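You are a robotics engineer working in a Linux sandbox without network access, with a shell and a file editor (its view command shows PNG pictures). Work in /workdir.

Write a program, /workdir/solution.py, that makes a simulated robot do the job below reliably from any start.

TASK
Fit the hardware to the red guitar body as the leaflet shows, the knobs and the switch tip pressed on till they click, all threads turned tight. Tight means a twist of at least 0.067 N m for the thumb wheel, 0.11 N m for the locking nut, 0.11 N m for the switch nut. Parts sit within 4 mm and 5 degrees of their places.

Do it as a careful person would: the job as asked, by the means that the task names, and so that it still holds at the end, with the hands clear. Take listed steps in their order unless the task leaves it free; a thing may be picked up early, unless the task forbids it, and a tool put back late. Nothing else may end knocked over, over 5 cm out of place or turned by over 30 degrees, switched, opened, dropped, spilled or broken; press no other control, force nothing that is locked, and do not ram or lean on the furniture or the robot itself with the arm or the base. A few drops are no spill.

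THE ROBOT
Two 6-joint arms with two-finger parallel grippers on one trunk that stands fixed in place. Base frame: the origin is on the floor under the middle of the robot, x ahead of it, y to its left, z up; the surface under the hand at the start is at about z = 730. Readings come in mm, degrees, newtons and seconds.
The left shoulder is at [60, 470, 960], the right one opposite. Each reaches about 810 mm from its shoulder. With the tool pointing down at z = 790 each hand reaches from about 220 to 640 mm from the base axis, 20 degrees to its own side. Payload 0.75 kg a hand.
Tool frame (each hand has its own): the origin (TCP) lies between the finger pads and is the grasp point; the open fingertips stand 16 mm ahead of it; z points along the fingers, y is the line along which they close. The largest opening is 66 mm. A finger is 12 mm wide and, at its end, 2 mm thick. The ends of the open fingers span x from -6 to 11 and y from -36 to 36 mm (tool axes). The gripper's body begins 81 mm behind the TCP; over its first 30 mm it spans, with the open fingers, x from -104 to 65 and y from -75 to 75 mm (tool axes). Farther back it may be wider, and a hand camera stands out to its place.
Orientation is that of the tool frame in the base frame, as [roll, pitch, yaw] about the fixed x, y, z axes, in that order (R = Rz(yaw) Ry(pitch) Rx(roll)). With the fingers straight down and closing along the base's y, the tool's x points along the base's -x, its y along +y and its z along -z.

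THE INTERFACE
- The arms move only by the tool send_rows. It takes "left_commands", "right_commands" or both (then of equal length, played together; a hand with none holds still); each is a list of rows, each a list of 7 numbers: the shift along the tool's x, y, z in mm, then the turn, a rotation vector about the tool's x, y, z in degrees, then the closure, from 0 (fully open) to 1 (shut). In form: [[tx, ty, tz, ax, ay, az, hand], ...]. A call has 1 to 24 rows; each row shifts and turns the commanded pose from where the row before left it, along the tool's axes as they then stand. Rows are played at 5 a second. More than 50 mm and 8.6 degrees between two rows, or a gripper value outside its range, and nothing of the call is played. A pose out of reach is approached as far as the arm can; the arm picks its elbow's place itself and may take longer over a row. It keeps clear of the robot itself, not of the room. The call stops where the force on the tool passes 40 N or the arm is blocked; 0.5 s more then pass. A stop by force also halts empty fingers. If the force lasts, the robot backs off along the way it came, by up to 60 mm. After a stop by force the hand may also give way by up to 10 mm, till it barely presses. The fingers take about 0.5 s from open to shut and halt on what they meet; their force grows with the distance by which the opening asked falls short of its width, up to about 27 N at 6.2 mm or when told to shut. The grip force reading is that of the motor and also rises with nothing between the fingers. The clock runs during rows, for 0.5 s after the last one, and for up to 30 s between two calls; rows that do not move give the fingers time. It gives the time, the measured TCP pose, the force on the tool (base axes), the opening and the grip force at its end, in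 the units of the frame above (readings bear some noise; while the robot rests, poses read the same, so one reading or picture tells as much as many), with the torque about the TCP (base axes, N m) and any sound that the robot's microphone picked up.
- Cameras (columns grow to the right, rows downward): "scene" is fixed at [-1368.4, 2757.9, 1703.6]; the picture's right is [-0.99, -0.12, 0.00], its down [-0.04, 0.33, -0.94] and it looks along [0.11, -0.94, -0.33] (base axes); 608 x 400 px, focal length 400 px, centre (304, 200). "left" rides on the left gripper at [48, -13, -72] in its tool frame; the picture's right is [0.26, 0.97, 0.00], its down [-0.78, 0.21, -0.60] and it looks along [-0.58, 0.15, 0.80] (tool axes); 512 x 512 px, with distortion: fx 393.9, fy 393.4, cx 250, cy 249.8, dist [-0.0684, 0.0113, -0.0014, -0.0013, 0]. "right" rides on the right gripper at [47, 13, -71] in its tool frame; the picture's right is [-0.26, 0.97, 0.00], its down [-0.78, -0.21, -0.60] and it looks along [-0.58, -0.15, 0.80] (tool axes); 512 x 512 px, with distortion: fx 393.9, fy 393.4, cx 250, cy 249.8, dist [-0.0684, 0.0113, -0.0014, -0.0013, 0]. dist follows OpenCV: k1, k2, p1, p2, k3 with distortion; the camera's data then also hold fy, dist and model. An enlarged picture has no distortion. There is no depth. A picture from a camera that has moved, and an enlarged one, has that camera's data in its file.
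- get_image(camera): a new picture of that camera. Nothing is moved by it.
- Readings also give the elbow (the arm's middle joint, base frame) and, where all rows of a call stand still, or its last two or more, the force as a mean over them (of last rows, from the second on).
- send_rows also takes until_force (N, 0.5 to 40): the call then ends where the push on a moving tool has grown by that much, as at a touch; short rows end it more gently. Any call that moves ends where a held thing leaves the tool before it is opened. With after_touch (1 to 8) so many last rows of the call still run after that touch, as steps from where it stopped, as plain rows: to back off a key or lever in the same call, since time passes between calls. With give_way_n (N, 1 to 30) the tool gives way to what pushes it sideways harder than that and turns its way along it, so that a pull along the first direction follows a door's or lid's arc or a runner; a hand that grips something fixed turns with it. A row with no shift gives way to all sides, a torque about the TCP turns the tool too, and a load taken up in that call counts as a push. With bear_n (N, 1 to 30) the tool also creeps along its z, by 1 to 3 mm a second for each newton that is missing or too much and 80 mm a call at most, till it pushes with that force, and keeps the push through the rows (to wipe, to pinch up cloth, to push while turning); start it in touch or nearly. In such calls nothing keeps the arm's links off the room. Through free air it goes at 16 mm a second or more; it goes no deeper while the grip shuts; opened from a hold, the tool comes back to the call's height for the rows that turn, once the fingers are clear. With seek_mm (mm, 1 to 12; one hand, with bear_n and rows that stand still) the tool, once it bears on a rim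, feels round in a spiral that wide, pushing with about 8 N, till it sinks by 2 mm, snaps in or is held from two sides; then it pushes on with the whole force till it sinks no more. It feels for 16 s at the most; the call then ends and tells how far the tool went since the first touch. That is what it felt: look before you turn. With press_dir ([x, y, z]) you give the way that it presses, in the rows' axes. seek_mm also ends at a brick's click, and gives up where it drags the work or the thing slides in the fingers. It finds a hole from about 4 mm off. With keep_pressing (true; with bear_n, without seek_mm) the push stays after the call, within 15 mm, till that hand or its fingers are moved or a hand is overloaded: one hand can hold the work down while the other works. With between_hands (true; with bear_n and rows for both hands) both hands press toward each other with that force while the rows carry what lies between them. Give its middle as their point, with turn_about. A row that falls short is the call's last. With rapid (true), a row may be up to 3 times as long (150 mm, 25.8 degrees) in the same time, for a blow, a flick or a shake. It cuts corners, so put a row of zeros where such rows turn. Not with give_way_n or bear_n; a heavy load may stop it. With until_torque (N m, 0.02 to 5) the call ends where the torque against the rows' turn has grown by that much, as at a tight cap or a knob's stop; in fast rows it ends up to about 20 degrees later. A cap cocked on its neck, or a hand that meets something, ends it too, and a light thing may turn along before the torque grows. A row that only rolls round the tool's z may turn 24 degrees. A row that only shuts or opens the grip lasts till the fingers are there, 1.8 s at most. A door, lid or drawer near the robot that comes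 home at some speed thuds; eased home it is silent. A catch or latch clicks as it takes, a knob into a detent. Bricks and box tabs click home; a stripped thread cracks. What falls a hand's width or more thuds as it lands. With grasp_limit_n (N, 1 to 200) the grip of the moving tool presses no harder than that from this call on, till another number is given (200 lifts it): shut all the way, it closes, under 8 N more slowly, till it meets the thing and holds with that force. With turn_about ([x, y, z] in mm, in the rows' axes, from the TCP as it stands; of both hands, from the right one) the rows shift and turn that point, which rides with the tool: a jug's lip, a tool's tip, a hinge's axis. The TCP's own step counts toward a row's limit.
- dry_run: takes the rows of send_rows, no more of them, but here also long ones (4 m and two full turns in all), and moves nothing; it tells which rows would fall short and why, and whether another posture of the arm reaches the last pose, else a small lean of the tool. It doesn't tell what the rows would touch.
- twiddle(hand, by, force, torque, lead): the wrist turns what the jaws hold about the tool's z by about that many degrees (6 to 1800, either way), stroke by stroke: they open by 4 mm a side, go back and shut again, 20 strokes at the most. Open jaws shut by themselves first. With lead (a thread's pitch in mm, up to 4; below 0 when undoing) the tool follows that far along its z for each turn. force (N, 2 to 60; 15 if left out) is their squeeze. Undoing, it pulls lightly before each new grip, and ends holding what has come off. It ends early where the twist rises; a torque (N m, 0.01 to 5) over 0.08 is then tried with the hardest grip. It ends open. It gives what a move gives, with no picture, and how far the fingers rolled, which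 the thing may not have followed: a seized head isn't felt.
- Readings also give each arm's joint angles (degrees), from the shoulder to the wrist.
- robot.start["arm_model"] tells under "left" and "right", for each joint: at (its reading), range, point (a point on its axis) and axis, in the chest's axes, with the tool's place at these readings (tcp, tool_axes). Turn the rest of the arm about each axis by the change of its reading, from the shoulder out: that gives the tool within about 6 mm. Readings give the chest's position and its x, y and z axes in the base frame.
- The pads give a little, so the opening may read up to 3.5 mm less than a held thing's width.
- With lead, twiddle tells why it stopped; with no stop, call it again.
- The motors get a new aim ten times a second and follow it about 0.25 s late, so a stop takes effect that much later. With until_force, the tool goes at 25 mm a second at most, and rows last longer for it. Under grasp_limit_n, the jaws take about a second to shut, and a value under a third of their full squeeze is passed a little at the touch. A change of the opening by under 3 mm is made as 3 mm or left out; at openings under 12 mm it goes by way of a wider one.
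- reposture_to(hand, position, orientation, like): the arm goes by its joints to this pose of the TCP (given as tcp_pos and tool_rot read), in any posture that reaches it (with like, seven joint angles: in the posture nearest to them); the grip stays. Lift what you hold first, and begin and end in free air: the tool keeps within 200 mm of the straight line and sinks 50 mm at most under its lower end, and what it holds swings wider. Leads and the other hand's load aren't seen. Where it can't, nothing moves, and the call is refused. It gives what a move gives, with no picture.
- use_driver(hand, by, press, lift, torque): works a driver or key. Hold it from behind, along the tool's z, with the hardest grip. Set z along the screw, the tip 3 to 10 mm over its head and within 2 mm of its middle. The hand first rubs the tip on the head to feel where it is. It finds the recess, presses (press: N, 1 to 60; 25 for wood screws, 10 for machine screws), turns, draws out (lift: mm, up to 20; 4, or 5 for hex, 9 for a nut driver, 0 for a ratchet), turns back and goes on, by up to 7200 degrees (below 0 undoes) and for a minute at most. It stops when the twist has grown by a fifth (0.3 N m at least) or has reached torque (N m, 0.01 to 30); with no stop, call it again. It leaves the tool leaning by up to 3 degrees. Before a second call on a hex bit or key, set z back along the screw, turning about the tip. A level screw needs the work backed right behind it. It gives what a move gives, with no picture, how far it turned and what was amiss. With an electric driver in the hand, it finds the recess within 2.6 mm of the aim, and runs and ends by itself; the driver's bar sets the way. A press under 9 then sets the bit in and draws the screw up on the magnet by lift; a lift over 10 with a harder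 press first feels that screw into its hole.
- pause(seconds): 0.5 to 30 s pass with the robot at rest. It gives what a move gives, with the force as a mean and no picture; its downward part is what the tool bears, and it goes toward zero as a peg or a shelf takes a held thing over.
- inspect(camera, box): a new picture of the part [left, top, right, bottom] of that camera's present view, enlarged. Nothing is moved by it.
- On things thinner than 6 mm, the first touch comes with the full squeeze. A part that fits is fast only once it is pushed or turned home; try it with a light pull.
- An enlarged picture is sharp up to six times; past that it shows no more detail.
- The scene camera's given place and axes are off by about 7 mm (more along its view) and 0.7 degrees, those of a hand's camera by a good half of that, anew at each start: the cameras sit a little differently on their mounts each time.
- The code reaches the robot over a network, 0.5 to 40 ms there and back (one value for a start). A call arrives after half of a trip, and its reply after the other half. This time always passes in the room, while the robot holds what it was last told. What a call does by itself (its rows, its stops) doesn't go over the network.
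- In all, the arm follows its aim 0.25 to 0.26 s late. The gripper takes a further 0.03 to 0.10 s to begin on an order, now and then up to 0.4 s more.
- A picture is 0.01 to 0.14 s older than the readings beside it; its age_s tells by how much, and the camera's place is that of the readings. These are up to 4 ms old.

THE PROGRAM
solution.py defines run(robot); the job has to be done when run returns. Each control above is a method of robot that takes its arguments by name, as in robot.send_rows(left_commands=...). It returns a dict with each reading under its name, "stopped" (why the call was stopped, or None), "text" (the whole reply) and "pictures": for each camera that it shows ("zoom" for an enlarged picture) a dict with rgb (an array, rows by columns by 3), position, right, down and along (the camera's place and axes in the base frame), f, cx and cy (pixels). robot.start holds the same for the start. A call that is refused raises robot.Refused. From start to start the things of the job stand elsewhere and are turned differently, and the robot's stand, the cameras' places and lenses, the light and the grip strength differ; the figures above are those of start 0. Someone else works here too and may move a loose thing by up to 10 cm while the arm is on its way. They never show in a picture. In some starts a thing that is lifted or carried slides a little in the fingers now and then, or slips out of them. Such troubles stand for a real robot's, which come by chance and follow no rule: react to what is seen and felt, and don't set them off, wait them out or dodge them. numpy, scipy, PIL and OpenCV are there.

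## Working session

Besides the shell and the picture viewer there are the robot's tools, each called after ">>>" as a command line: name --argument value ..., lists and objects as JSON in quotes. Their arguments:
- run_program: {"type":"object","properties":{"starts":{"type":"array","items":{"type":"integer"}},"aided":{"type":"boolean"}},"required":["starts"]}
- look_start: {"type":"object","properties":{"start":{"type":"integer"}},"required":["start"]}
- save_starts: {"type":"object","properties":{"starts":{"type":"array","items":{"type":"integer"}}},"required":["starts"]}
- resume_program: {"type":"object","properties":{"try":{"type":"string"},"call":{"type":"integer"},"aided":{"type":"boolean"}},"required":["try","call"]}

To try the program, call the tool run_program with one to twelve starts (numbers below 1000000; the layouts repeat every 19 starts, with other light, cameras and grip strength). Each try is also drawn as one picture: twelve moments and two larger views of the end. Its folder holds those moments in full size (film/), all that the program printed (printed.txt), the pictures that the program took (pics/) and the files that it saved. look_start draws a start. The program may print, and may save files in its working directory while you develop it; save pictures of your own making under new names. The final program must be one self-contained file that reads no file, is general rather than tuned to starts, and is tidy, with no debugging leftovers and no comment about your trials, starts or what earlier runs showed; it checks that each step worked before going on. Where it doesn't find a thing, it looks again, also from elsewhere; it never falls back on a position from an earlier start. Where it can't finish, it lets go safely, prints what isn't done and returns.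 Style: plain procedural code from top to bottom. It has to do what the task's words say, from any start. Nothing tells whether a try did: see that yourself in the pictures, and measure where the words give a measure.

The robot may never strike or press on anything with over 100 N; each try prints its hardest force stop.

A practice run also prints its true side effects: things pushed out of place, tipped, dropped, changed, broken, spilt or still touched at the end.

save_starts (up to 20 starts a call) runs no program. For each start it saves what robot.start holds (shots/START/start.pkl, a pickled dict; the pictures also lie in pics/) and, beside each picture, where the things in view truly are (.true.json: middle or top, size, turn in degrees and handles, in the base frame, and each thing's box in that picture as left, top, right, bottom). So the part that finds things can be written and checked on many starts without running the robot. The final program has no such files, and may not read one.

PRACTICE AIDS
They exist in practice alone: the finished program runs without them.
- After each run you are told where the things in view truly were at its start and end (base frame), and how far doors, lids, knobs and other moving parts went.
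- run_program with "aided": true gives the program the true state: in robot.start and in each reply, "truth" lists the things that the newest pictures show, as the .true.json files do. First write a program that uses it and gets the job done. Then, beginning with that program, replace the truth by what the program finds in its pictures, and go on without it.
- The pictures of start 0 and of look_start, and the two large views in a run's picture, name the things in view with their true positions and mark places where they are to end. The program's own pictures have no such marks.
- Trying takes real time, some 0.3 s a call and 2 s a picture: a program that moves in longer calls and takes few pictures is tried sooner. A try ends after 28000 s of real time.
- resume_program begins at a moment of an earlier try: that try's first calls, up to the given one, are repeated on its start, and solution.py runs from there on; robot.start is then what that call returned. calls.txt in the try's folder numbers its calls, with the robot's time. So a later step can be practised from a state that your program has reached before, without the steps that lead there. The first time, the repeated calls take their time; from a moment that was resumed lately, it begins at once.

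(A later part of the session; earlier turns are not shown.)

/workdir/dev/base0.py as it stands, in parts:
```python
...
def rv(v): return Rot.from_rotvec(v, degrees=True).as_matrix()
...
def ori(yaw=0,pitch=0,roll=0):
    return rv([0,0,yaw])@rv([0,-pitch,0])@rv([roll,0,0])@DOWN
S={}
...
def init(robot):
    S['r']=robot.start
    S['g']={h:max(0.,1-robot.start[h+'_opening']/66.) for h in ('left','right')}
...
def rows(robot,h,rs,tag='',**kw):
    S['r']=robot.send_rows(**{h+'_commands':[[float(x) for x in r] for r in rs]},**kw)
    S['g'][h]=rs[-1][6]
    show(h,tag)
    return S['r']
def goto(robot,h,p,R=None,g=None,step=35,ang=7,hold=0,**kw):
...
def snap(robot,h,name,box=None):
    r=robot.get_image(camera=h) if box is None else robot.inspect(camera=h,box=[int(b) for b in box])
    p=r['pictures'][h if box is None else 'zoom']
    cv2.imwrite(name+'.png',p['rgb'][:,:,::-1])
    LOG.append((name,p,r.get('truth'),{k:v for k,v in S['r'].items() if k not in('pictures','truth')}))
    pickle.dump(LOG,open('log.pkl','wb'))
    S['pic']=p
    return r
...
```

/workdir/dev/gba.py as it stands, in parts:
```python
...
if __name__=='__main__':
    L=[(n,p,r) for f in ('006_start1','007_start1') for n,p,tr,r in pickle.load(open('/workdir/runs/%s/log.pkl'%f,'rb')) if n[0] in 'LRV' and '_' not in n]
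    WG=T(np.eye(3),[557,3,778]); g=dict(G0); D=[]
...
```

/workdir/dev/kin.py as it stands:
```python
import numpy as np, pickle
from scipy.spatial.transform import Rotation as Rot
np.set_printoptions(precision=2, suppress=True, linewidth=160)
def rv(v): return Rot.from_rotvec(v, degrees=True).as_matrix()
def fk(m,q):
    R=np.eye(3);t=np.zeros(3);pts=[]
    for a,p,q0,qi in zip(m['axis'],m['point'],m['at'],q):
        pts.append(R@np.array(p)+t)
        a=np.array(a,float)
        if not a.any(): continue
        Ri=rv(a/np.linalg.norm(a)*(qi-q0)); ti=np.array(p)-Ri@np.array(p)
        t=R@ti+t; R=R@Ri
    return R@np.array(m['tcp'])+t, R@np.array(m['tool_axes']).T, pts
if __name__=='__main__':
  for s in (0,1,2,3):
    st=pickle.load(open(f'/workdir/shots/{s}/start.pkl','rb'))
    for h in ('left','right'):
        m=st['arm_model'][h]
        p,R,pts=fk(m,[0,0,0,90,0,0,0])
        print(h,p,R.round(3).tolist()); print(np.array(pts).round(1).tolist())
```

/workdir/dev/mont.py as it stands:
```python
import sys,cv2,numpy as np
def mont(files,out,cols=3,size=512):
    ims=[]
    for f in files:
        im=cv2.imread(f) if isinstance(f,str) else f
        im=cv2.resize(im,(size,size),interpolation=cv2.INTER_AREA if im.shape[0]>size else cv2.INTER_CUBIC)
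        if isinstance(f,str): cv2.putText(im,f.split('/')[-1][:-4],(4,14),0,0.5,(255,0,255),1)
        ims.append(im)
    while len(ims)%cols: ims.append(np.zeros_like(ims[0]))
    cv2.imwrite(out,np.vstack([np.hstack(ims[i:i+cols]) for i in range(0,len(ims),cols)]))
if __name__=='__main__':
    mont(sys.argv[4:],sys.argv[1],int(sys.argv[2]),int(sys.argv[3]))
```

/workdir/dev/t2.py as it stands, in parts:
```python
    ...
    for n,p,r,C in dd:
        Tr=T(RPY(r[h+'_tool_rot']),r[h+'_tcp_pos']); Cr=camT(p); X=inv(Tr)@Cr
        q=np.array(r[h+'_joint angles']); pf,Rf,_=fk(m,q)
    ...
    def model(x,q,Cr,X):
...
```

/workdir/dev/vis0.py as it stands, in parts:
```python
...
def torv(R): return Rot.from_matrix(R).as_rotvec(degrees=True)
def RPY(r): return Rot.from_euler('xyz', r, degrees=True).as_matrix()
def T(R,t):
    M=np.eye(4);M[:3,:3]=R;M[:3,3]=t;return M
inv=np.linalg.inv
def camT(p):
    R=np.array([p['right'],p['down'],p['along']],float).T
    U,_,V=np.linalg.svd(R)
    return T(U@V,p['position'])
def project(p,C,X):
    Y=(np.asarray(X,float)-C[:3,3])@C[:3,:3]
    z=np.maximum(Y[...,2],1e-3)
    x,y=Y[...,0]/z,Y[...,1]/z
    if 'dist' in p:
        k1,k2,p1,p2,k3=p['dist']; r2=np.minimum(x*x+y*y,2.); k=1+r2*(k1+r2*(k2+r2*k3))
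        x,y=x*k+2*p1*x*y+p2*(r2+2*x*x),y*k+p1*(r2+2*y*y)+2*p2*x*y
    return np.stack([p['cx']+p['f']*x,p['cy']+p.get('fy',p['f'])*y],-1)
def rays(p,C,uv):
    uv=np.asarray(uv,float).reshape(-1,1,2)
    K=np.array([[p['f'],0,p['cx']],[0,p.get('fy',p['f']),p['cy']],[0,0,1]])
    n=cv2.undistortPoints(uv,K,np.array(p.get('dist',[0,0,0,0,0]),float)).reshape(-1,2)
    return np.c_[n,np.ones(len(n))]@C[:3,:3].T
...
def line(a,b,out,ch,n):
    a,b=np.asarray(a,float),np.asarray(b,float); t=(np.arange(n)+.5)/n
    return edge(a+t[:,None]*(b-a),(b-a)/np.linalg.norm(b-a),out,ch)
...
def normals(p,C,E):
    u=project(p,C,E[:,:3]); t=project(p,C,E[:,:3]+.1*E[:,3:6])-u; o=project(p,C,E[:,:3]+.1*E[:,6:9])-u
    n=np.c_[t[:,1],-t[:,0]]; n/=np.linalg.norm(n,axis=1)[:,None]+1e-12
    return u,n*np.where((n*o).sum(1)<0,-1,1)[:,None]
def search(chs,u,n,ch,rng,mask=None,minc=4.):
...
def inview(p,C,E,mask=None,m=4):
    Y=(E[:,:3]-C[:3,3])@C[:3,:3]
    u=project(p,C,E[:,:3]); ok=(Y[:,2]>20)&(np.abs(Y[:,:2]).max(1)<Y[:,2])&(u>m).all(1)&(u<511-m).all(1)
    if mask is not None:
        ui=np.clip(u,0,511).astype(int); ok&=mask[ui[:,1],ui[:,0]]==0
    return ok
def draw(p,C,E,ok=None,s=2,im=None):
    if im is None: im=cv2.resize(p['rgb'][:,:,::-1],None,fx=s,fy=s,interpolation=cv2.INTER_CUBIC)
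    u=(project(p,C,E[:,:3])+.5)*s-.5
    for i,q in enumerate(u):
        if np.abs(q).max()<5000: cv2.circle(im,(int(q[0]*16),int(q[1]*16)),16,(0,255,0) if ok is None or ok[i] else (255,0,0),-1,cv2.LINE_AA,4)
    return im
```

```bash
cd /workdir; cat dev/base0.py > solution.py; cat >> solution.py <<'EOF'
def run(robot):
    init(robot)
    tr={t['name']:t for t in robot.start['truth']}
    for h,sg in (('left',1),('right',-1)):
        goto(robot,h,[240,sg*250,860],ori(0,-20),hold=2)
        for o in (66,50,35,20,10,0):
            rows(robot,h,[[0,0,0,0,0,0,1-o/66]]*5)
            snap(robot,h,'F%s%02d'%(h[0],o))
        goto(robot,h,[300,sg*350,950],ori(0,0),g=0)
    b=np.array(tr['switch nut']['centre']); yw=tr['switch nut']['yaw']+90
    k=0
    for d,o in [([-130,0,130],(0,0)),([-100,40,90],(0,0)),([-60,-40,80],(20,0)),([-20,30,80],(-40,0)),([-10,0,90],(0,15)),([60,50,80],(0,20)),([60,-50,70],(0,20)),([-40,-80,100],(80,0)),([-40,80,100],(-80,0)),([-60,0,70],(-10,25)),([-130,0,55],(0,30))]:
        goto(robot,'right',b+rv([0,0,yw])@np.array(d),ori(yw+o[0],o[1]),hold=3)
        snap(robot,'right','B%02d'%k); k+=1
    goto(robot,'right',[350,-400,950],ori(0,0))
    goto(robot,'left',[420,290,950],ori(0,0),hold=3)
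    snap(robot,'left','P_all')
    for n in ('covered pickup','open-coil pickup','guitar bridge','tailpiece'):
        c=np.array(tr[n]['centre']); yw=tr[n]['yaw']+90
        for j,(d,o) in enumerate([([-20,0,100],(0,0)),([-20,0,70],(0,20)),([-15,25,80],(-50,10)),([-15,-25,80],(45,10))]):
            goto(robot,'left',c+rv([0,0,yw])@np.array(d),ori(yw+o[0],o[1]),hold=3)
            snap(robot,'left','P_%s%d'%(n[:3],j))
EOF
```

```text
(no output)
```

>>> run_program --starts '[3]' --aided true

```text
start 3: the program ran to its end; ended at 107 s after 86 calls; force stops 0; side effects: none; picture: runs/008_start3/film.png
truly, at the start (base frame, mm): open-coil pickup middle [412.0, 274.0, 742.0], turned -54.0 degrees; pickup ring middle [602.0, -418.0, 749.0], turned -107.0 degrees; covered pickup middle [470.0, 378.0, 742.0], turned -70.0 degrees; pickup ring middle [574.0, -514.0, 749.0], turned -107.0 degrees; guitar bridge middle [620.0, 243.0, 736.0], turned -80.0 degrees; tailpiece middle [582.0, 336.0, 737.0], turned -125.0 degrees; switch washer middle [522.0, -373.0, 748.0], turned -107.0 degrees; thumb wheel middle [468.0, -342.0, 749.0], turned -107.0 degrees; locking nut middle [436.0, -450.0, 746.0], turned -107.0 degrees; thumb wheel middle [452.0, -396.0, 749.0], turned -107.0 degrees; locking nut middle [420.0, -504.0, 746.0], turned -107.0 degrees; volume knob middle [411.0, -325.0, 747.0], turned -107.0 degrees; volume knob middle [379.0, -433.0, 747.0], turned -107.0 degrees; tone knob middle [395.0, -379.0, 747.0], turned -107.0 degrees; tone knob middle [363.0, -486.0, 747.0], turned -107.0 degrees; switch nut middle [502.0, -440.0, 751.0], turned -107.0 degrees
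truly, at the end (base frame, mm): open-coil pickup middle [412.0, 274.0, 742.0], turned -54.0 degrees; pickup ring middle [602.0, -418.0, 749.0], turned -107.0 degrees; covered pickup middle [470.0, 378.0, 742.0], turned -70.0 degrees; pickup ring middle [574.0, -514.0, 749.0], turned -107.0 degrees; guitar bridge middle [620.0, 243.0, 736.0], turned -80.0 degrees; tailpiece middle [582.0, 336.0, 737.0], turned -125.0 degrees; switch washer middle [522.0, -373.0, 748.0], turned -107.0 degrees; thumb wheel middle [468.0, -342.0, 749.0], turned -107.0 degrees; locking nut middle [436.0, -450.0, 746.0], turned -107.0 degrees; thumb wheel middle [452.0, -396.0, 749.0], turned -107.0 degrees; locking nut middle [420.0, -504.0, 746.0], turned -107.0 degrees; volume knob middle [411.0, -325.0, 747.0], turned -107.0 degrees; volume knob middle [379.0, -433.0, 747.0], turned -107.0 degrees; tone knob middle [395.0, -379.0, 747.0], turned -107.0 degrees; tone knob middle [363.0, -486.0, 747.0], turned -107.0 degrees; switch nut middle [502.0, -440.0, 751.0], turned -107.0 degrees
7.4 ] [ 0.13 -1.15 -0.08] left p [466.8, 351.2, 829.4] [-179.0, 10.6, -114.9] F [-7.5, 3.0, 0.4] M [-0.2, -0.18, 0.0] o 65.8 0.1 stop None t 72.4 {}
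goto [395.82 262.24 842.  ] err [ 1.98 -0.84 -6.5 ] [0.35 0.38 0.2 ] left p [397.8, 261.4, 835.5] [179.5, -0.1, -143.8] F [6.0, -4.2, -4.0] M [-0.05, -0.12, -0.01] o 65.8 0.0 stop None t 74.6 {}
goto [395.82 262.24 812.  ] err [ 2.88 -0.14  9.7 ] [-0.49 -0.61  0.23] left p [398.7, 262.1, 821.7] [-179.2, 20.2, -143.5] F [1.5, -1.2, 2.8] M [0.16, 0.16, 0.12] o 65.8 0.1 stop None t 76.3 {}
goto [385.17 285.41 822.  ] err [-3.07  0.49 -8.1 ] [ 0.62  0.46 -0.22] left p [382.1, 285.9, 813.9] [179.5, 9.4, 165.7] F [4.6, -3.0, -3.6] M [0.09, 0.03, -0.02] o 65.8 0.0 stop None t 79.1 {}
goto [414.56 244.96 822.  ] err [0.84 1.64 5.8 ] [-0.16 -0.37 -0.27] left p [415.4, 246.6, 827.8] [-179.6, 9.9, -99.2] F [-6.7, 4.2, 1.4] M [-0.13, -0.16, -0.03] o 65.8 0.1 stop None t 83.1 {}
goto [600.3  239.53 836.  ] err [ 0.4  -0.53 -1.  ] [-0.13  0.18  0.5 ] left p [600.7, 239.0, 835.0] [-179.9, -0.2, -169.5] F [-4.2, 1.9, 0.9] M [0.02, 0.05, -0.02] o 65.8 0.0 stop None t 86.5 {}
goto [600.3  239.53 806.  ] err [ -3.8    1.07 -15.8 ] [ 0.49  1.61 -0.44] left p [596.5, 240.6, 790.2] [179.2, 18.5, -170.7] F [11.4, -7.1, -3.7] M [0.06, 0.23, 0.05] o 65.8 0.0 stop None t 88.2 {}
goto [600.89 265.02 816.  ] err [ 0.61 -0.42 10.8 ] [-0.4  -1.1   0.27] left p [601.5, 264.6, 826.8] [179.6, 11.1, 140.2] F [-4.2, 1.5, -1.0] M [-0.02, -0.19, 0.01] o 65.8 0.1 stop None t 91.0 {}
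goto [609.57 215.78 816.  ] err [ 5.43 -1.28 15.3 ] [-0.71 -1.19 -0.24] left p [615.0, 214.5, 831.3] [-178.6, 10.1, -125.0] F [-15.7, 8.5, 2.5] M [-0.14, -0.16, -0.04] o 65.8 0.0 stop None t 95.0 {}
goto [565.62 347.47 837.  ] err [ -6.72  -0.37 -21.4 ] [0.59 1.9  0.31] left p [558.9, 347.1, 815.6] [-179.4, -1.9, 145.3] F [12.8, -3.6, -3.0] M [0.08, 0.21, -0.04] o 65.8 0.0 stop None t 98.7 {}
goto [565.62 347.47 807.  ] err [ 0.88 -0.07  0.9 ] [ 0.11  0.16 -0.1 ] left p [566.5, 347.4, 807.9] [180.0, 19.8, 144.9] F [9.4, -2.1, -3.7] M [0.03, 0.2, -0.09] o 65.8 0.1 stop None t 100.7 {}
goto [584.05 365.08 817.  ] err [ 0.25 -0.78 12.  ] [-0.38 -1.42  0.25] left p [584.3, 364.3, 829.0] [178.6, 10.5, 95.0] F [-10.9, 1.2, 0.2] M [-0.09, -0.24, 0.07] o 65.8 0.1 stop None t 103.5 {}
goto [555.37 324.12 817.  ] err [ 0.53  2.48 -7.9 ] [ 0.37  0.77 -0.52] left p [555.9, 326.6, 809.1] [179.5, 9.3, -170.6] F [3.8, -1.2, -2.3] M [-0.11, -0.12, 0.0] o 65.8 0.0 stop None t 107.5 {}
```

```bash
cd /workdir/runs/008_start3; python3 ../../dev/mont.py ../../pics/m1.png 3 512 Fl66.png Fl35.png Fl20.png Fr50.png Fr20.png Fr10.png; python3 - <<'EOF'
import cv2,numpy as np
im=cv2.imread('/workdir/pics/m1.png'); cv2.imwrite('/workdir/pics/m1.png',((im/255.)**.6*255).astype(np.uint8))
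EOF
python3 ../../dev/mont.py ../../pics/m2.png 5 360 B0[0-24-9].png B10.png P_all.png P_cov1.png P_ope1.png P_gui1.png P_tai1.png
```

```text
(no output)
```

View /workdir/pics/m1.png

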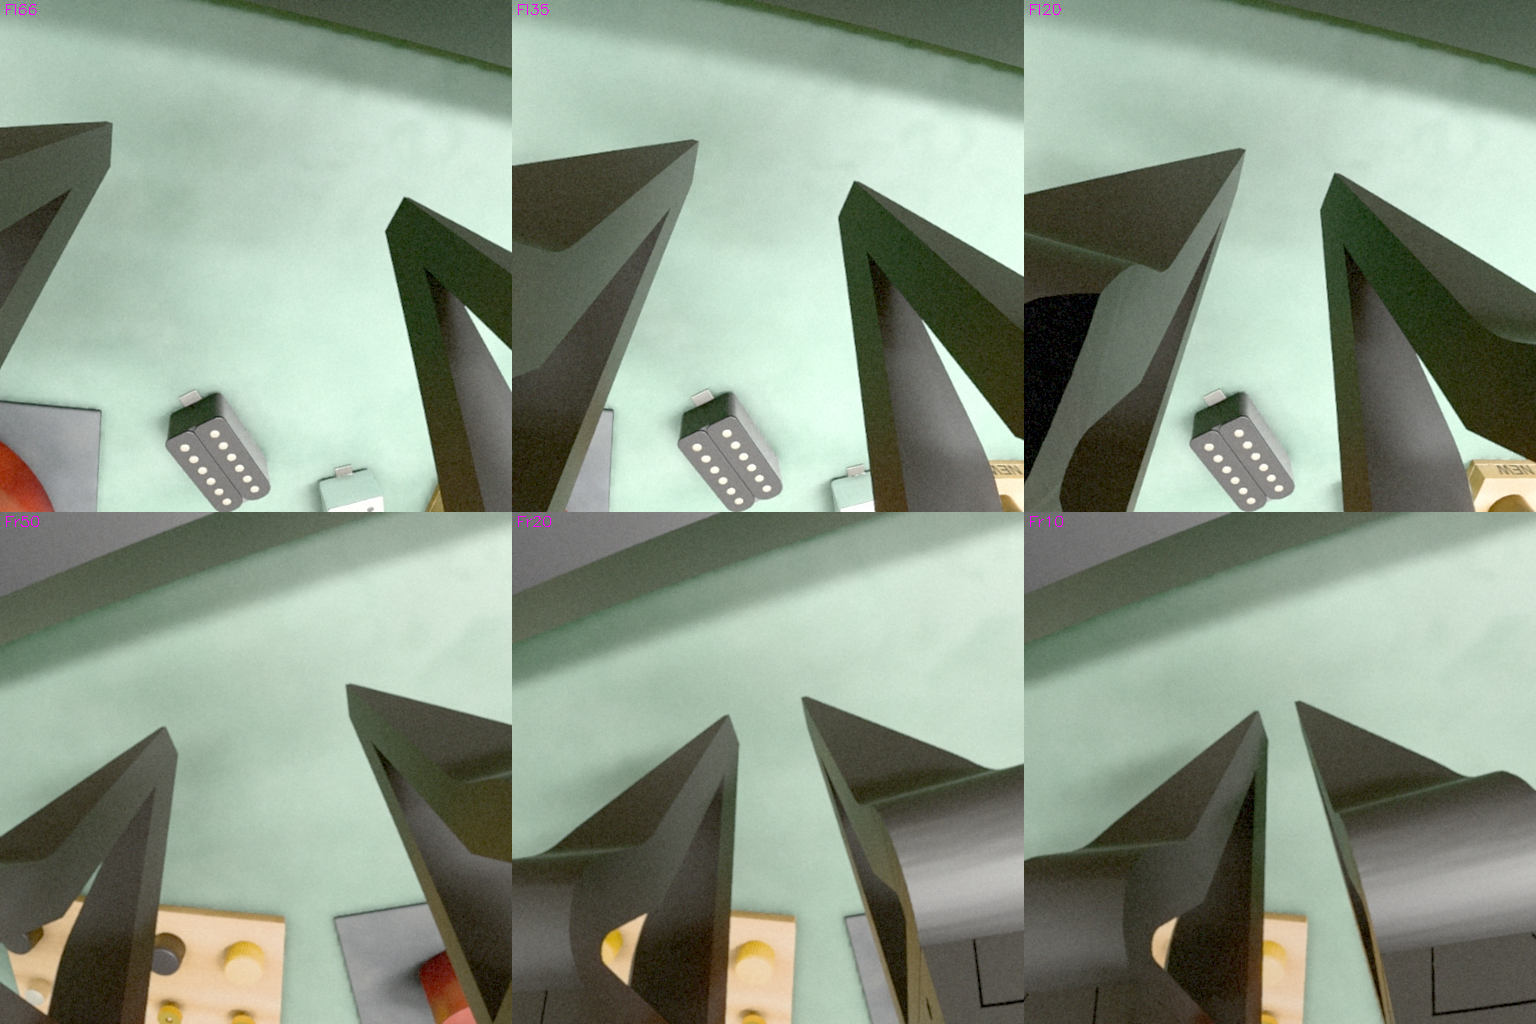

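View /workdir/pics/m2.png

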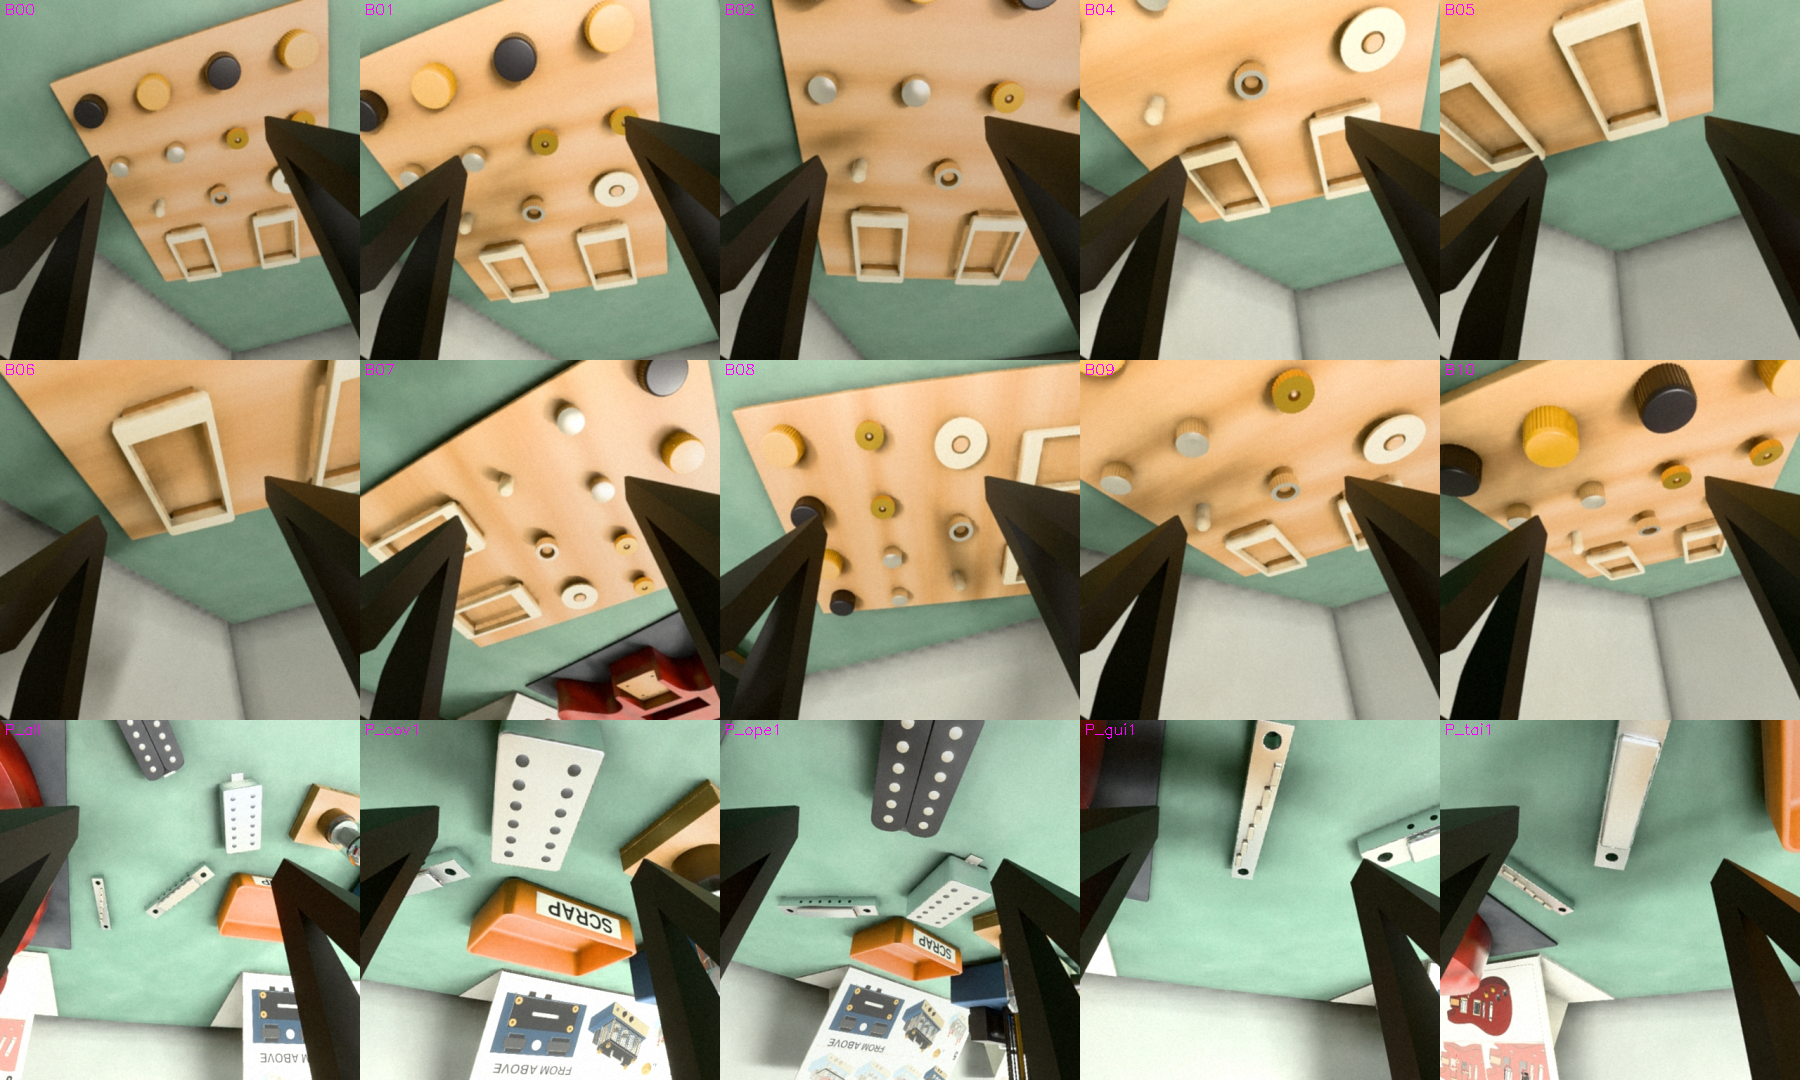

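```bash
cd /workdir/dev; cat > ba.py <<'EOF'
from vis0 import *
from scipy.optimize import least_squares
from mont import mont
def nudge(C,x): return C@T(rv(x[:3]),x[3:6])
def ba(D,model,g,keys,rngs,prior=(.05,.02),minc=4.):
    """D: dicts with p,chs,mask,C0,grp,arg; groups share a nudge X"""
    grps=sorted({d['grp'] for d in D}); X={k:np.zeros(6) for k in grps}
    for d in D:
        if 'x' in d: X[d['grp']]=np.array(d['x'],float)
    pw=np.r_[[prior[0]]*3,[prior[1]]*3]
    for rng in rngs:
        M=[]
        for d in D:
            C=nudge(d['C0'],X[d['grp']]); E,K=model(g,C[:3,3],d['arg']); idx=np.where(K&inview(d['p'],C,E,d['mask']))[0]
            u,n=normals(d['p'],C,E[idx]); dd,ok,b=search(d['chs'],u,n,E[idx,9],rng,d['mask'],minc)
            M.append((idx[ok],(u+dd[:,None]*n)[ok],n[ok],C[:3,3]))
        for it in range(2):
            N=len(keys)+6*len(grps); H=np.zeros((N,N)); b=np.zeros(N); res=[]
            for d,(idx,v,nn,eye) in zip(D,M):
                k=grps.index(d['grp']); x=X[d['grp']]
                P0=model(g,eye,d['arg'])[0][idx,:3]
                f=lambda P,xx:((project(d['p'],nudge(d['C0'],xx),P)-v)*nn).sum(1)
                r0=f(P0,x); J=np.zeros((len(idx),N))
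                for j,key in enumerate(keys): J[:,j]=(f(model({**g,key:g[key]+.01},eye,d['arg'])[0][idx,:3],x)-r0)/.01
                for j in range(6): J[:,len(keys)+6*k+j]=(f(P0,x+np.eye(6)[j]*.01)-r0)/.01
                w=1/(1+(r0/(rng/4))**2); H+=(J*w[:,None]).T@J; b+=J.T@(r0*w); res.append(r0*np.sqrt(w)); d['idx']=idx; d['r']=r0
            for k,gr in enumerate(grps):
                s=slice(len(keys)+6*k,len(keys)+6*k+6); H[s,s]+=np.diag(pw**2); b[s]+=pw**2*X[gr]
            x=-np.linalg.solve(H+.02*np.eye(N),b)
            for j,key in enumerate(keys): g[key]+=x[j]
            for k,gr in enumerate(grps): X[gr]=X[gr]+x[len(keys)+6*k:][:6]
        r=np.concatenate(res); print(rng,len(r),'%.3f'%np.sqrt((r**2).mean()))
    for d in D: d['x']=X[d['grp']]; d['C']=nudge(d['C0'],d['x'])
    print({k:round(float(v),2) for k,v in g.items()})
    return X
def shift(d,model,g,R=40,rolls=(0,),dzs=(0,)):
    p,mask=d['p'],d['mask']; gr=[]; best=(-1e9,)
    for c in d['chs']:
        b=cv2.GaussianBlur(c,(0,0),2.); gx,gy=cv2.Sobel(b,-1,1,0)/8,cv2.Sobel(b,-1,0,1)/8
        m=np.hypot(gx,gy)+3; gr.append([np.pad(q/m*(1 if mask is None else mask==0),2*R+2) for q in (gx,gy)])
    for a in rolls:
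      for dz in dzs:
        C1=nudge(d['C0'],[0,0,a,0,0,dz]); E,K=model(g,C1[:3,3],d['arg']); E=E[K&inview(p,C1,E,None,-R)]
        u,n=normals(p,C1,E); S=np.zeros((2*R+1,2*R+1))
        for q,nn,k in zip(np.round(u).astype(int),n,E[:,9].astype(int)):
            sl=(slice(q[1]+R+2,q[1]+3*R+3),slice(q[0]+R+2,q[0]+3*R+3))
            S-=gr[k][0][sl]*nn[0]+gr[k][1][sl]*nn[1]
        j=np.unravel_index(S.argmax(),S.shape)
        if S[j]>best[0]: best=(S[j],a,dz,j[0]-R,j[1]-R)
    return best
def show(D,model,g,cols,size,out='/workdir/pics/m1.png',s=1):
    ims=[]
    for d in D:
        E,K=model(g,d['C'][:3,3],d['arg']); vis=np.where(K&inview(d['p'],d['C'],E,d['mask']))[0]
        ims.append(draw(d['p'],d['C'],E[vis],np.isin(vis,d['idx'][np.abs(d['r'])<1]),s=s))
    mont(ims,out,cols,size)
def load(run): return {n:(p,tr,r) for n,p,tr,r in pickle.load(open('/workdir/runs/%s/log.pkl'%run,'rb'))}
def tool(r,h): return T(RPY(r[h+'_tool_rot']),r[h+'_tcp_pos'])
EOF
cat > fba.py <<'EOF'
from ba import *
L=load('008_start3')
def tri(obs):
    A=np.zeros((3,3));b=np.zeros(3)
    for n,uv,s in obs:
        p,_,r=L[n]; C=inv(tool(r,'left'))@camT(p); d=rays(p,C,[uv])[0]; d/=np.linalg.norm(d); o=C[:3,3]-[0,s*r['left_opening']/2,0]
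        P=np.eye(3)-np.outer(d,d);A+=P;b+=P@o
    return np.linalg.solve(A,b)
print([ (n,L[n][2][('left' if n[1]=='l' else 'right')+'_opening']) for n in L if n[0]=='F'])
print(tri([('Fl66',(111,122),-1),('Fl66',(405,197),1),('Fl20',(221,149),-1),('Fl20',(312,173),1)]))
print(tri([('Fl66',(110,167),-1),('Fl66',(386,232),1),('Fl20',(297,210),1)]))
p,_,r=L['Fl66'];C=inv(tool(r,'left'))@camT(p)
for uv,y in (((443,511),33),((0,365),-33)):
    d=rays(p,C,[uv])[0]; print(C[:3,3]+d*(y-C[1,3])/d[1])
print(tri([('Fl35',(46,251),-1),('Fl20',(142,270),-1)]))
for t in L['P_all'][1]:
    if t['name'] in('valve','scrap tray','valve holder','leaflet','valve cage') or 'amp' in t['name']: print(t)
EOF
python3 fba.py
```

```text
[('Fl66', 66.1), ('Fl50', 49.9), ('Fl35', 35.1), ('Fl20', 20.0), ('Fl10', 9.9), ('Fl00', 0.0), ('Fr66', 66.1), ('Fr50', 49.9), ('Fr35', 35.1), ('Fr20', 20.0), ('Fr10', 9.9), ('Fr00', 0.0)]
[15.68 -0.14  5.52]
[5.41 0.11 6.04]
[ -8.36  33.   -51.  ]
[  0.82 -33.   -42.94]
[ 26.69  -5.9  -48.9 ]
```

```bash
cd /workdir/dev; cat > fba.py <<'EOF'
from ba import *
L=load('008_start3')
G=dict(xa=15.7,za=5.5,xb=5.4,zb=6.,xf=-4,xo=26.7,yo=22.,t=1.)
def fmodel(g,eye,o):
    E=[];K=[]
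    for s in (-1,1):
        y=s*o/2
        A=np.array([g['xa'],y,g['za']]);B=np.array([g['xb'],y,g['zb']]);F=np.array([g['xf'],y,g['zb']-50]);A2=A+[0,s*g['t'],0];O=np.array([g['xo'],y+s*g['yo'],g['za']-50])
        vis=s*(y-eye[1])>3
        for e in (line(B+.15*(F-B),F,[1,s,0],0,20),line(A+.1*(B-A),A+.9*(B-A),[0,s,-1],0,12),line(A2+.05*(O-A2),A2+.7*(O-A2),[-1,0,-1],0,20)):
            E.append(e);K.append(np.full(len(e),vis))
    return np.vstack(E),np.concatenate(K)
def fch(p): return [cv2.GaussianBlur(p['rgb'].max(2).astype(np.float32),(0,0),.8)]
D=[]
for n in L:
    if n[0]=='F' and int(n[2:])>=35:
        p,_,r=L[n];h='left' if n[1]=='l' else 'right'
        D.append(dict(n=n,p=p,chs=fch(p),mask=None,C0=inv(tool(r,h))@camT(p),grp='3'+h,arg=r[h+'_opening']))
def init(d):
    sc,a,dz,v,u=shift(d,fmodel,G,45,(0,),(-6,0,6)); d['x']=[0,0,0,-u*.23,-v*.23,dz]
for d in D: init(d)
X=ba(D,fmodel,G,['xb','zb','xf','xo','yo','t'],(20,14,10,6,4,3),prior=(1,.1)); print(X)
for s in range(19):
    if s==3: continue
    r=pickle.load(open(f'/workdir/shots/{s}/start.pkl','rb'))
    for h in ('left','right'):
        p=r[h] if h in r else r['pictures'][h]
        D.append(dict(n=str(s),p=p,chs=fch(p),mask=None,C0=inv(tool(r,h))@camT(p),grp=str(s)+h,arg=r[h+'_opening'])); init(D[-1])
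ba(D,fmodel,G,[],(20,14,10,6),prior=(1,.1))
X=ba(D,fmodel,G,list(G),(6,4,3,3,3,3),prior=(1,.1))
for h in ('left','right'):
    x=np.array([v for k,v in X.items() if k.endswith(h)]); print(h,x.mean(0),x.std(0))
    c=np.array([np.r_[d['C'][:3,3],d['C0'][:3,3]] for d in D if d['grp'].endswith(h)]); print(c.mean(0),c.std(0))
print([(d['grp'],len(d['r']),round(float(np.median(np.abs(d['r']))),2)) for d in D])
print(X['1left'],X['1right'],X['3left'],X['3right'])
show(D[:12],fmodel,G,6,300)
EOF
python3 fba.py
```

```text
20 554 2.265
14 612 1.339
10 610 1.060
6 599 0.763
4 566 0.544
3 536 0.420
{'xa': 15.7, 'za': 5.5, 'xb': 5.69, 'zb': 5.61, 'xf': -0.68, 'xo': 28.23, 'yo': 16.78, 't': 1.31}
{'3left': array([-0.28, -2.44, -0.76,  4.49,  0.04, -1.28]), '3right': array([  0.91,   1.2 ,  -0.1 ,  -6.29,  -1.07, -22.69])}
20 3644 1.799
14 3784 1.115
10 3774 0.886
6 3733 0.676
{'xa': 15.7, 'za': 5.5, 'xb': 5.69, 'zb': 5.61, 'xf': -0.68, 'xo': 28.23, 'yo': 16.78, 't': 1.31}
6 3726 0.541
4 3747 0.359
3 3731 0.299
3 3740 0.290
3 3758 0.291
3 3769 0.282
{'xa': 9.73, 'za': 12.74, 'xb': -0.22, 'zb': 13.01, 'xf': -8.73, 'xo': 22.65, 'yo': 13.29, 't': 1.38}
left [ 0.42 -1.57 -0.54  3.47  0.93  0.62] [0.46 0.47 0.86 3.07 2.63 3.72]
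[ 47.69  -9.27 -72.82  48.39 -12.74 -73.35] [2.72 2.97 4.04 0.41 0.3  0.35]
right [ 0.39  1.32  0.87 -3.02  1.06 -0.29] [0.65 0.58 0.82 2.94 2.77 5.05]
[ 49.05   9.58 -73.73  48.19  12.73 -71.85] [3.57 2.83 5.35 0.84 0.7  1.27]
[('3left', 83, 0.48), ('3left', 92, 0.17), ('3left', 83, 0.49), ('3right', 104, 0.68), ('3right', 92, 0.29), ('3right', 80, 0.74), ('0left', 103, 0.13), ('0right', 86, 0.21), ('1left', 103, 0.12), ('1right', 90, 0.13), ('2left', 71, 0.12), ('2right', 70, 0.23), ('4left', 95, 0.18), ('4right', 82, 0.26), ('5left', 101, 0.08), ('5right', 102, 0.11), ('6left', 101, 0.12), ('6right', 103, 0.07), ('7left', 94, 0.22), ('7right', 85, 0.27), ('8left', 86, 0.2), ('8right', 93, 0.18), ('9left', 70, 0.33), ('9right', 88, 0.3), ('10left', 100, 0.12), ('10right', 103, 0.12), ('11left', 100, 0.21), ('11right', 92, 0.1), ('12left', 81, 0.26), ('12right', 77, 0.21), ('13left', 80, 0.16), ('13right', 101, 0.1), ('14left', 104, 0.1), ('14right', 76, 0.27), ('15left', 70, 0.27), ('15right', 95, 0.09), ('16left', 101, 0.12), ('16right', 87, 0.34), ('17left', 95, 0.16), ('17right', 94, 0.11), ('18left', 84, 0.21), ('18right', 72, 0.18)]
[ 0.79 -1.91 -0.41  2.86  2.57 -2.49] [-0.34  1.66  0.41 -2.96  3.43  2.96] [ 0.31 -0.94 -0.69  0.46  1.12  8.33] [  2.07   1.58  -0.12  -5.55   1.47 -13.2 ]
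```

View /workdir/pics/m1.png

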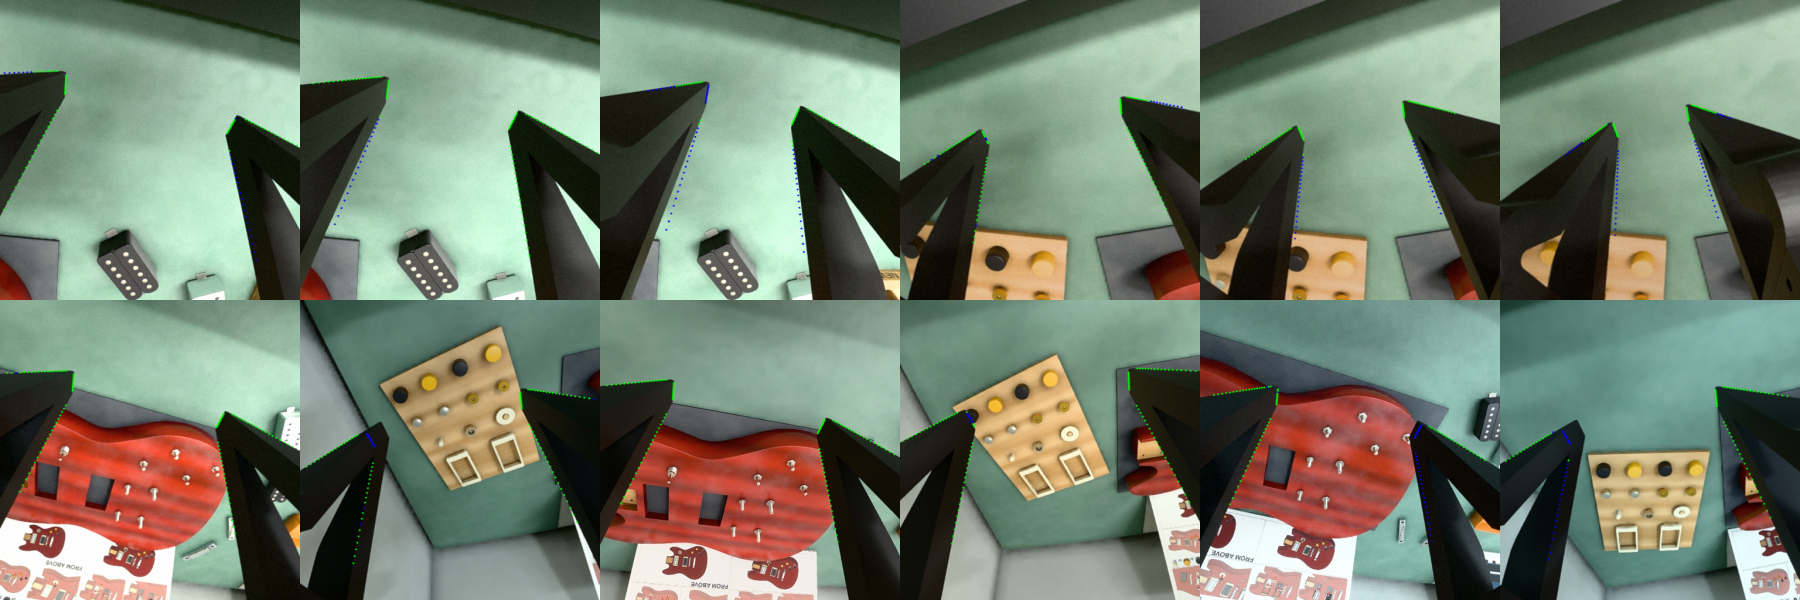

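```bash
cd /workdir/dev; cat > fba.py <<'EOF'
from ba import *
L=load('008_start3')
G=dict(xa=15.7,za=5.5,xb=5.4,zb=6.,xf=-6,yf=2.,xo=26.7,yo=20.,t=1.,gap=0.)
def fmodel(g,eye,o):
    E=[];K=[]
    for s in (-1,1):
        y=s*(o/2+g['gap'])
        A=np.array([g['xa'],y,g['za']]);B=np.array([g['xb'],y,g['zb']]);F=np.array([g['xf'],y+s*g['yf'],g['zb']-50]);A2=A+[0,s*g['t'],0];O=np.array([g['xo'],y+s*g['yo'],g['za']-50])
        vis=s*(y-eye[1])>3
        for e in (line(B+.08*(F-B),F,[1,s,0],0,20),line(A+.1*(B-A),A+.9*(B-A),[0,s,-1],0,12),line(A2+.05*(O-A2),A2+.7*(O-A2),[-1,0,-1],0,20)):
            E.append(e);K.append(np.full(len(e),vis))
    return np.vstack(E),np.concatenate(K)
def fch(p): return [40*np.log(10+cv2.GaussianBlur(p['rgb'].max(2).astype(np.float32),(0,0),.8))]
def fch2(p): return [cv2.GaussianBlur(p['rgb'].max(2).astype(np.float32),(0,0),.8)]
def init(d):
    best=(-1e9,)
    C0=d['C0']
    for dz in range(-24,25,3):
        d['C0']=nudge(C0,[0,0,0,0,0,dz]); 
        sc,a,_,v,u=shift(d,fmodel,G,60)
        d['C0']=nudge(C0,[0,0,0,-u*.23,-v*.23,dz]); 
        sc,a,_,v2,u2=shift(d,fmodel,G,12)
        if sc>best[0]: best=(sc,[0,0,0,-(u+u2)*.23,-(v+v2)*.23,dz])
    d['C0']=C0; d['x']=best[1]
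if __name__=='__main__':
  D=[]
  for n in L:
    if n[0]=='F' and int(n[2:])>=35:
        p,_,r=L[n];h='left' if n[1]=='l' else 'right'
        D.append(dict(n=n,p=p,chs=fch2(p),mask=None,C0=inv(tool(r,h))@camT(p),grp='3'+h,arg=r[h+'_opening']))
  X=ba(D[:3],fmodel,G,['xb','zb','xf','yf','xo','yo','t'],(20,14,10,6,4,3),prior=(3,1)); print(X)
  X=ba(D[:3],fmodel,G,list(G),(3,3,3),prior=(1,1)); print(X)
  for d in D[3:]: init(d); print(d['x'])
  X=ba(D,fmodel,G,[],(10,6,4,3),prior=(1,.1)); print(X)
  for s in range(19):
    if s==3: continue
    r=pickle.load(open(f'/workdir/shots/{s}/start.pkl','rb'))
    for h in ('left','right'):
        p=r[h] if h in r else r['pictures'][h]
        D.append(dict(n=str(s),p=p,chs=fch2(p),mask=None,C0=inv(tool(r,h))@camT(p),grp=str(s)+h,arg=r[h+'_opening'])); init(D[-1])
  ba(D,fmodel,G,[],(10,6),prior=(1,.1))
  X=ba(D,fmodel,G,list(G),(6,4,3,3,3,3),prior=(.5,.05))
  for h in ('left','right'):
    x=np.array([v for k,v in X.items() if k.endswith(h)]); print(h,x.mean(0),x.std(0))
    c=np.array([np.r_[d['C'][:3,3],d['C0'][:3,3]] for d in D if d['grp'].endswith(h)]); print(c.mean(0),c.std(0))
  print([(d['grp'],len(d['r']),round(float(np.median(np.abs(d['r']))),2)) for d in D])
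  print(X['1left'],X['1right'],X['3left'],X['3right'])
  show(D[:12],fmodel,G,6,300)
EOF
python3 fba.py
```

```text
20 290 0.380
14 288 0.359
10 288 0.342
6 288 0.325
4 288 0.311
3 288 0.286
{'xa': 15.7, 'za': 5.5, 'xb': 5.54, 'zb': 5.65, 'xf': -12.03, 'yf': 4.76, 'xo': 25.65, 'yo': 22.66, 't': 1.21, 'gap': 0.0}
{'3left': array([-0.01,  0.13, -0.26,  0.03,  0.37, -0.91])}
3 288 0.285
3 287 0.287
3 287 0.287
{'xa': 15.52, 'za': 6.25, 'xb': 5.4, 'zb': 6.33, 'xf': -12.41, 'yf': 4.87, 'xo': 25.44, 'yo': 22.85, 't': 1.19, 'gap': -0.07}
{'3left': array([-0.03,  0.18, -0.26, -0.1 ,  0.  , -0.05])}
[0, 0, 0, np.float64(-3.68), np.float64(-3.22), -21]
[0, 0, 0, np.float64(-3.68), np.float64(-3.22), -21]
[0, 0, 0, np.float64(-3.68), np.float64(-3.22), -21]
10 598 0.333
6 598 0.315
4 598 0.296
3 598 0.279
{'xa': 15.52, 'za': 6.25, 'xb': 5.4, 'zb': 6.33, 'xf': -12.41, 'yf': 4.87, 'xo': 25.44, 'yo': 22.85, 't': 1.19, 'gap': -0.07}
{'3left': array([-0.01,  0.18, -0.26, -0.1 ,  0.02, -0.04]), '3right': array([  0.42,  -0.18,  -0.28,  -3.4 ,  -2.31, -21.85])}
10 4029 0.398
6 4019 0.272
{'xa': 15.52, 'za': 6.25, 'xb': 5.4, 'zb': 6.33, 'xf': -12.41, 'yf': 4.87, 'xo': 25.44, 'yo': 22.85, 't': 1.19, 'gap': -0.07}
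6 4018 0.260
4 3978 0.217
3 3974 0.194
3 3972 0.192
3 3975 0.193
3 3973 0.192
{'xa': 10.21, 'za': 13.45, 'xb': 0.34, 'zb': 13.56, 'xf': -17.65, 'yf': 4.96, 'xo': 20.3, 'yo': 23.49, 't': 1.99, 'gap': -0.03}
left [-0.02  0.18 -0.03  0.41  0.16 -2.5 ] [0.25 0.26 0.21 1.68 2.26 5.46]
[ 49.22 -12.71 -74.56  48.39 -12.74 -73.35] [3.99 1.86 5.06 0.41 0.3  0.35]
right [-0.06 -0.17 -0.06 -1.35  0.94 -4.89] [0.23 0.28 0.22 2.16 2.79 6.5 ]
[ 51.4   12.09 -76.75  48.19  12.73 -71.85] [4.55 2.23 4.6  0.84 0.7  1.27]
[('3left', 83, 0.16), ('3left', 97, 0.35), ('3left', 104, 0.39), ('3right', 102, 0.15), ('3right', 104, 0.29), ('3right', 104, 0.13), ('0left', 96, 0.08), ('0right', 101, 0.1), ('1left', 96, 0.07), ('1right', 83, 0.1), ('2left', 99, 0.07), ('2right', 104, 0.08), ('4left', 88, 0.09), ('4right', 99, 0.1), ('5left', 94, 0.11), ('5right', 93, 0.08), ('6left', 96, 0.09), ('6right', 95, 0.06), ('7left', 86, 0.08), ('7right', 95, 0.09), ('8left', 102, 0.08), ('8right', 86, 0.12), ('9left', 100, 0.07), ('9right', 104, 0.07), ('10left', 90, 0.11), ('10right', 95, 0.1), ('11left', 90, 0.08), ('11right', 87, 0.09), ('12left', 98, 0.1), ('12right', 91, 0.11), ('13left', 94, 0.07), ('13right', 93, 0.12), ('14left', 97, 0.1), ('14right', 97, 0.13), ('15left', 99, 0.08), ('15right', 88, 0.1), ('16left', 95, 0.11), ('16right', 80, 0.09), ('17left', 86, 0.09), ('17right', 87, 0.14), ('18left', 97, 0.1), ('18right', 98, 0.08)]
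[ 0.37  0.05  0.07 -0.88  0.75 -2.06] [-0.13  0.06 -0.09 -0.03  2.64  3.59] [-0.19  0.15 -0.21 -1.36 -0.59  8.57] [  0.3   -0.08  -0.35  -2.31  -2.98 -13.24]
```

```bash
cd /workdir/dev; cat > t3.py <<'EOF'
from ba import *
from kin import fk
g,D=pickle.load(open('gba.pkl','rb'))
st=pickle.load(open('/workdir/shots/1/start.pkl','rb'))
FX={'left':[ 0.37,0.05,0.07,-0.88,0.75,-2.06],'right':[-0.13,0.06,-0.09,-0.03,2.64,3.59]}
WG=T(np.eye(3),[557,3,778])
def res(y,prior=True):
  o=[]
  W=WG@T(rv([0,0,y[0]]),y[1:4])
  for k,h in enumerate(('left','right')):
    x=y[7+12*k:][:12]
    m=st['arm_model'][h]
    dd=[d for d in D if (d[0][0]=='L' or d[0] in('V00','V01','V02'))==(h=='left')]
    Mt=T(np.eye(3),y[4:7])@nudge(inv(tool(st,h))@camT(st[h]),np.array(FX[h]))
    for n,p,r,C in dd:
        q=np.array(r[h+'_joint angles']); dq=np.array([x[0],x[1],0,x[2],x[3],x[4],x[5]])
        p0,R0,pts=fk(m,q)
        rad=lambda a,b:np.hypot(*(np.array(a)-[60,470 if h=='left' else -470,0])[:2])-np.hypot(*(np.array(b)-[60,470 if h=='left' else -470,0])[:2])
        dq[1]+=x[6]*rad(pts[5],pts[1])/500; dq[3]+=x[7]*rad(pts[5],pts[3])/300; dq[5]+=x[8]*rad(p0,pts[5])/200
        p1,R1,_=fk(m,q+dq)
        Tr=camT(p)@inv(inv(tool(st,h))@camT(st[h])) if USECAM else tool(r,h)
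        M=inv(W)@T(R1,p1+[0,0,960])@inv(T(R0,p0+[0,0,960]))@Tr@T(rv(np.r_[x[9:11],0]),[0,0,0])@Mt
        o.append(np.r_[M[:3,3]-C[:3,3],torv(M[:3,:3]@C[:3,:3].T)*3])
  return np.r_[np.ravel(o),y*.03] if prior else np.array(o)
for USECAM in (0,1):
  r=least_squares(res,np.zeros(31)); y=r.x; print(y[:4],'finger shift',-y[4:7]); print(y[7:19]);print(y[19:]); e=res(y,False)/[1,1,1,3,3,3]; print(e.std(0))
  print(np.sqrt(np.diag(inv(r.jac.T@r.jac)))[:7]*.3)
EOF
python3 t3.py
```

```text
Traceback (most recent call last):
  File "/workdir/dev/t3.py", line 26, in <module>
    r=least_squares(res,np.zeros(31)); y=r.x; print(y[:4],'finger shift',-y[4:7]); print(y[7:19]);print(y[19:]); e=res(y,False)/[1,1,1,3,3,3]; print(e.std(0))
  File "/workdir/dev/t3.py", line 14, in res
    Mt=T(np.eye(3),y[4:7])@nudge(inv(tool(st,h))@camT(st[h]),np.array(FX[h]))
                                                      ~~^^^
KeyError: 'left'
```

```bash
cd /workdir/dev; sed -i "s/camT(st\[h\])/camT(st['pictures'][h])/g" t3.py; python3 t3.py
```

```text
[-0.    0.34  3.82  2.7 ] finger shift [ 1.93 -0.18 -2.03]
[ 0.03  0.08  0.63 -0.33  0.38 -1.92 -0.13 -0.65 -0.11  0.02  0.06 -0.  ]
[-0.04 -0.48  0.62  0.56 -0.55 -4.    0.01 -0.2  -0.06 -0.07 -0.06  0.  ]
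[0.16 0.21 0.18 0.05 0.05 0.04]
[0.06 0.45 0.53 1.21 0.14 0.15 0.42]
[-0.02 -0.76  3.16  4.48] finger shift [ 1.68  0.18 -1.46]
[ 0.12 -0.31  1.45 -0.42  0.47 -1.88  0.14 -1.52 -0.14  0.01  0.09  0.  ]
[-0.   -0.81  0.46  0.55 -0.53 -3.99  0.15  0.07 -0.08 -0.07  0.02  0.  ]
[0.21 0.27 0.23 0.05 0.04 0.04]
[0.06 0.45 0.53 1.21 0.14 0.15 0.42]
```

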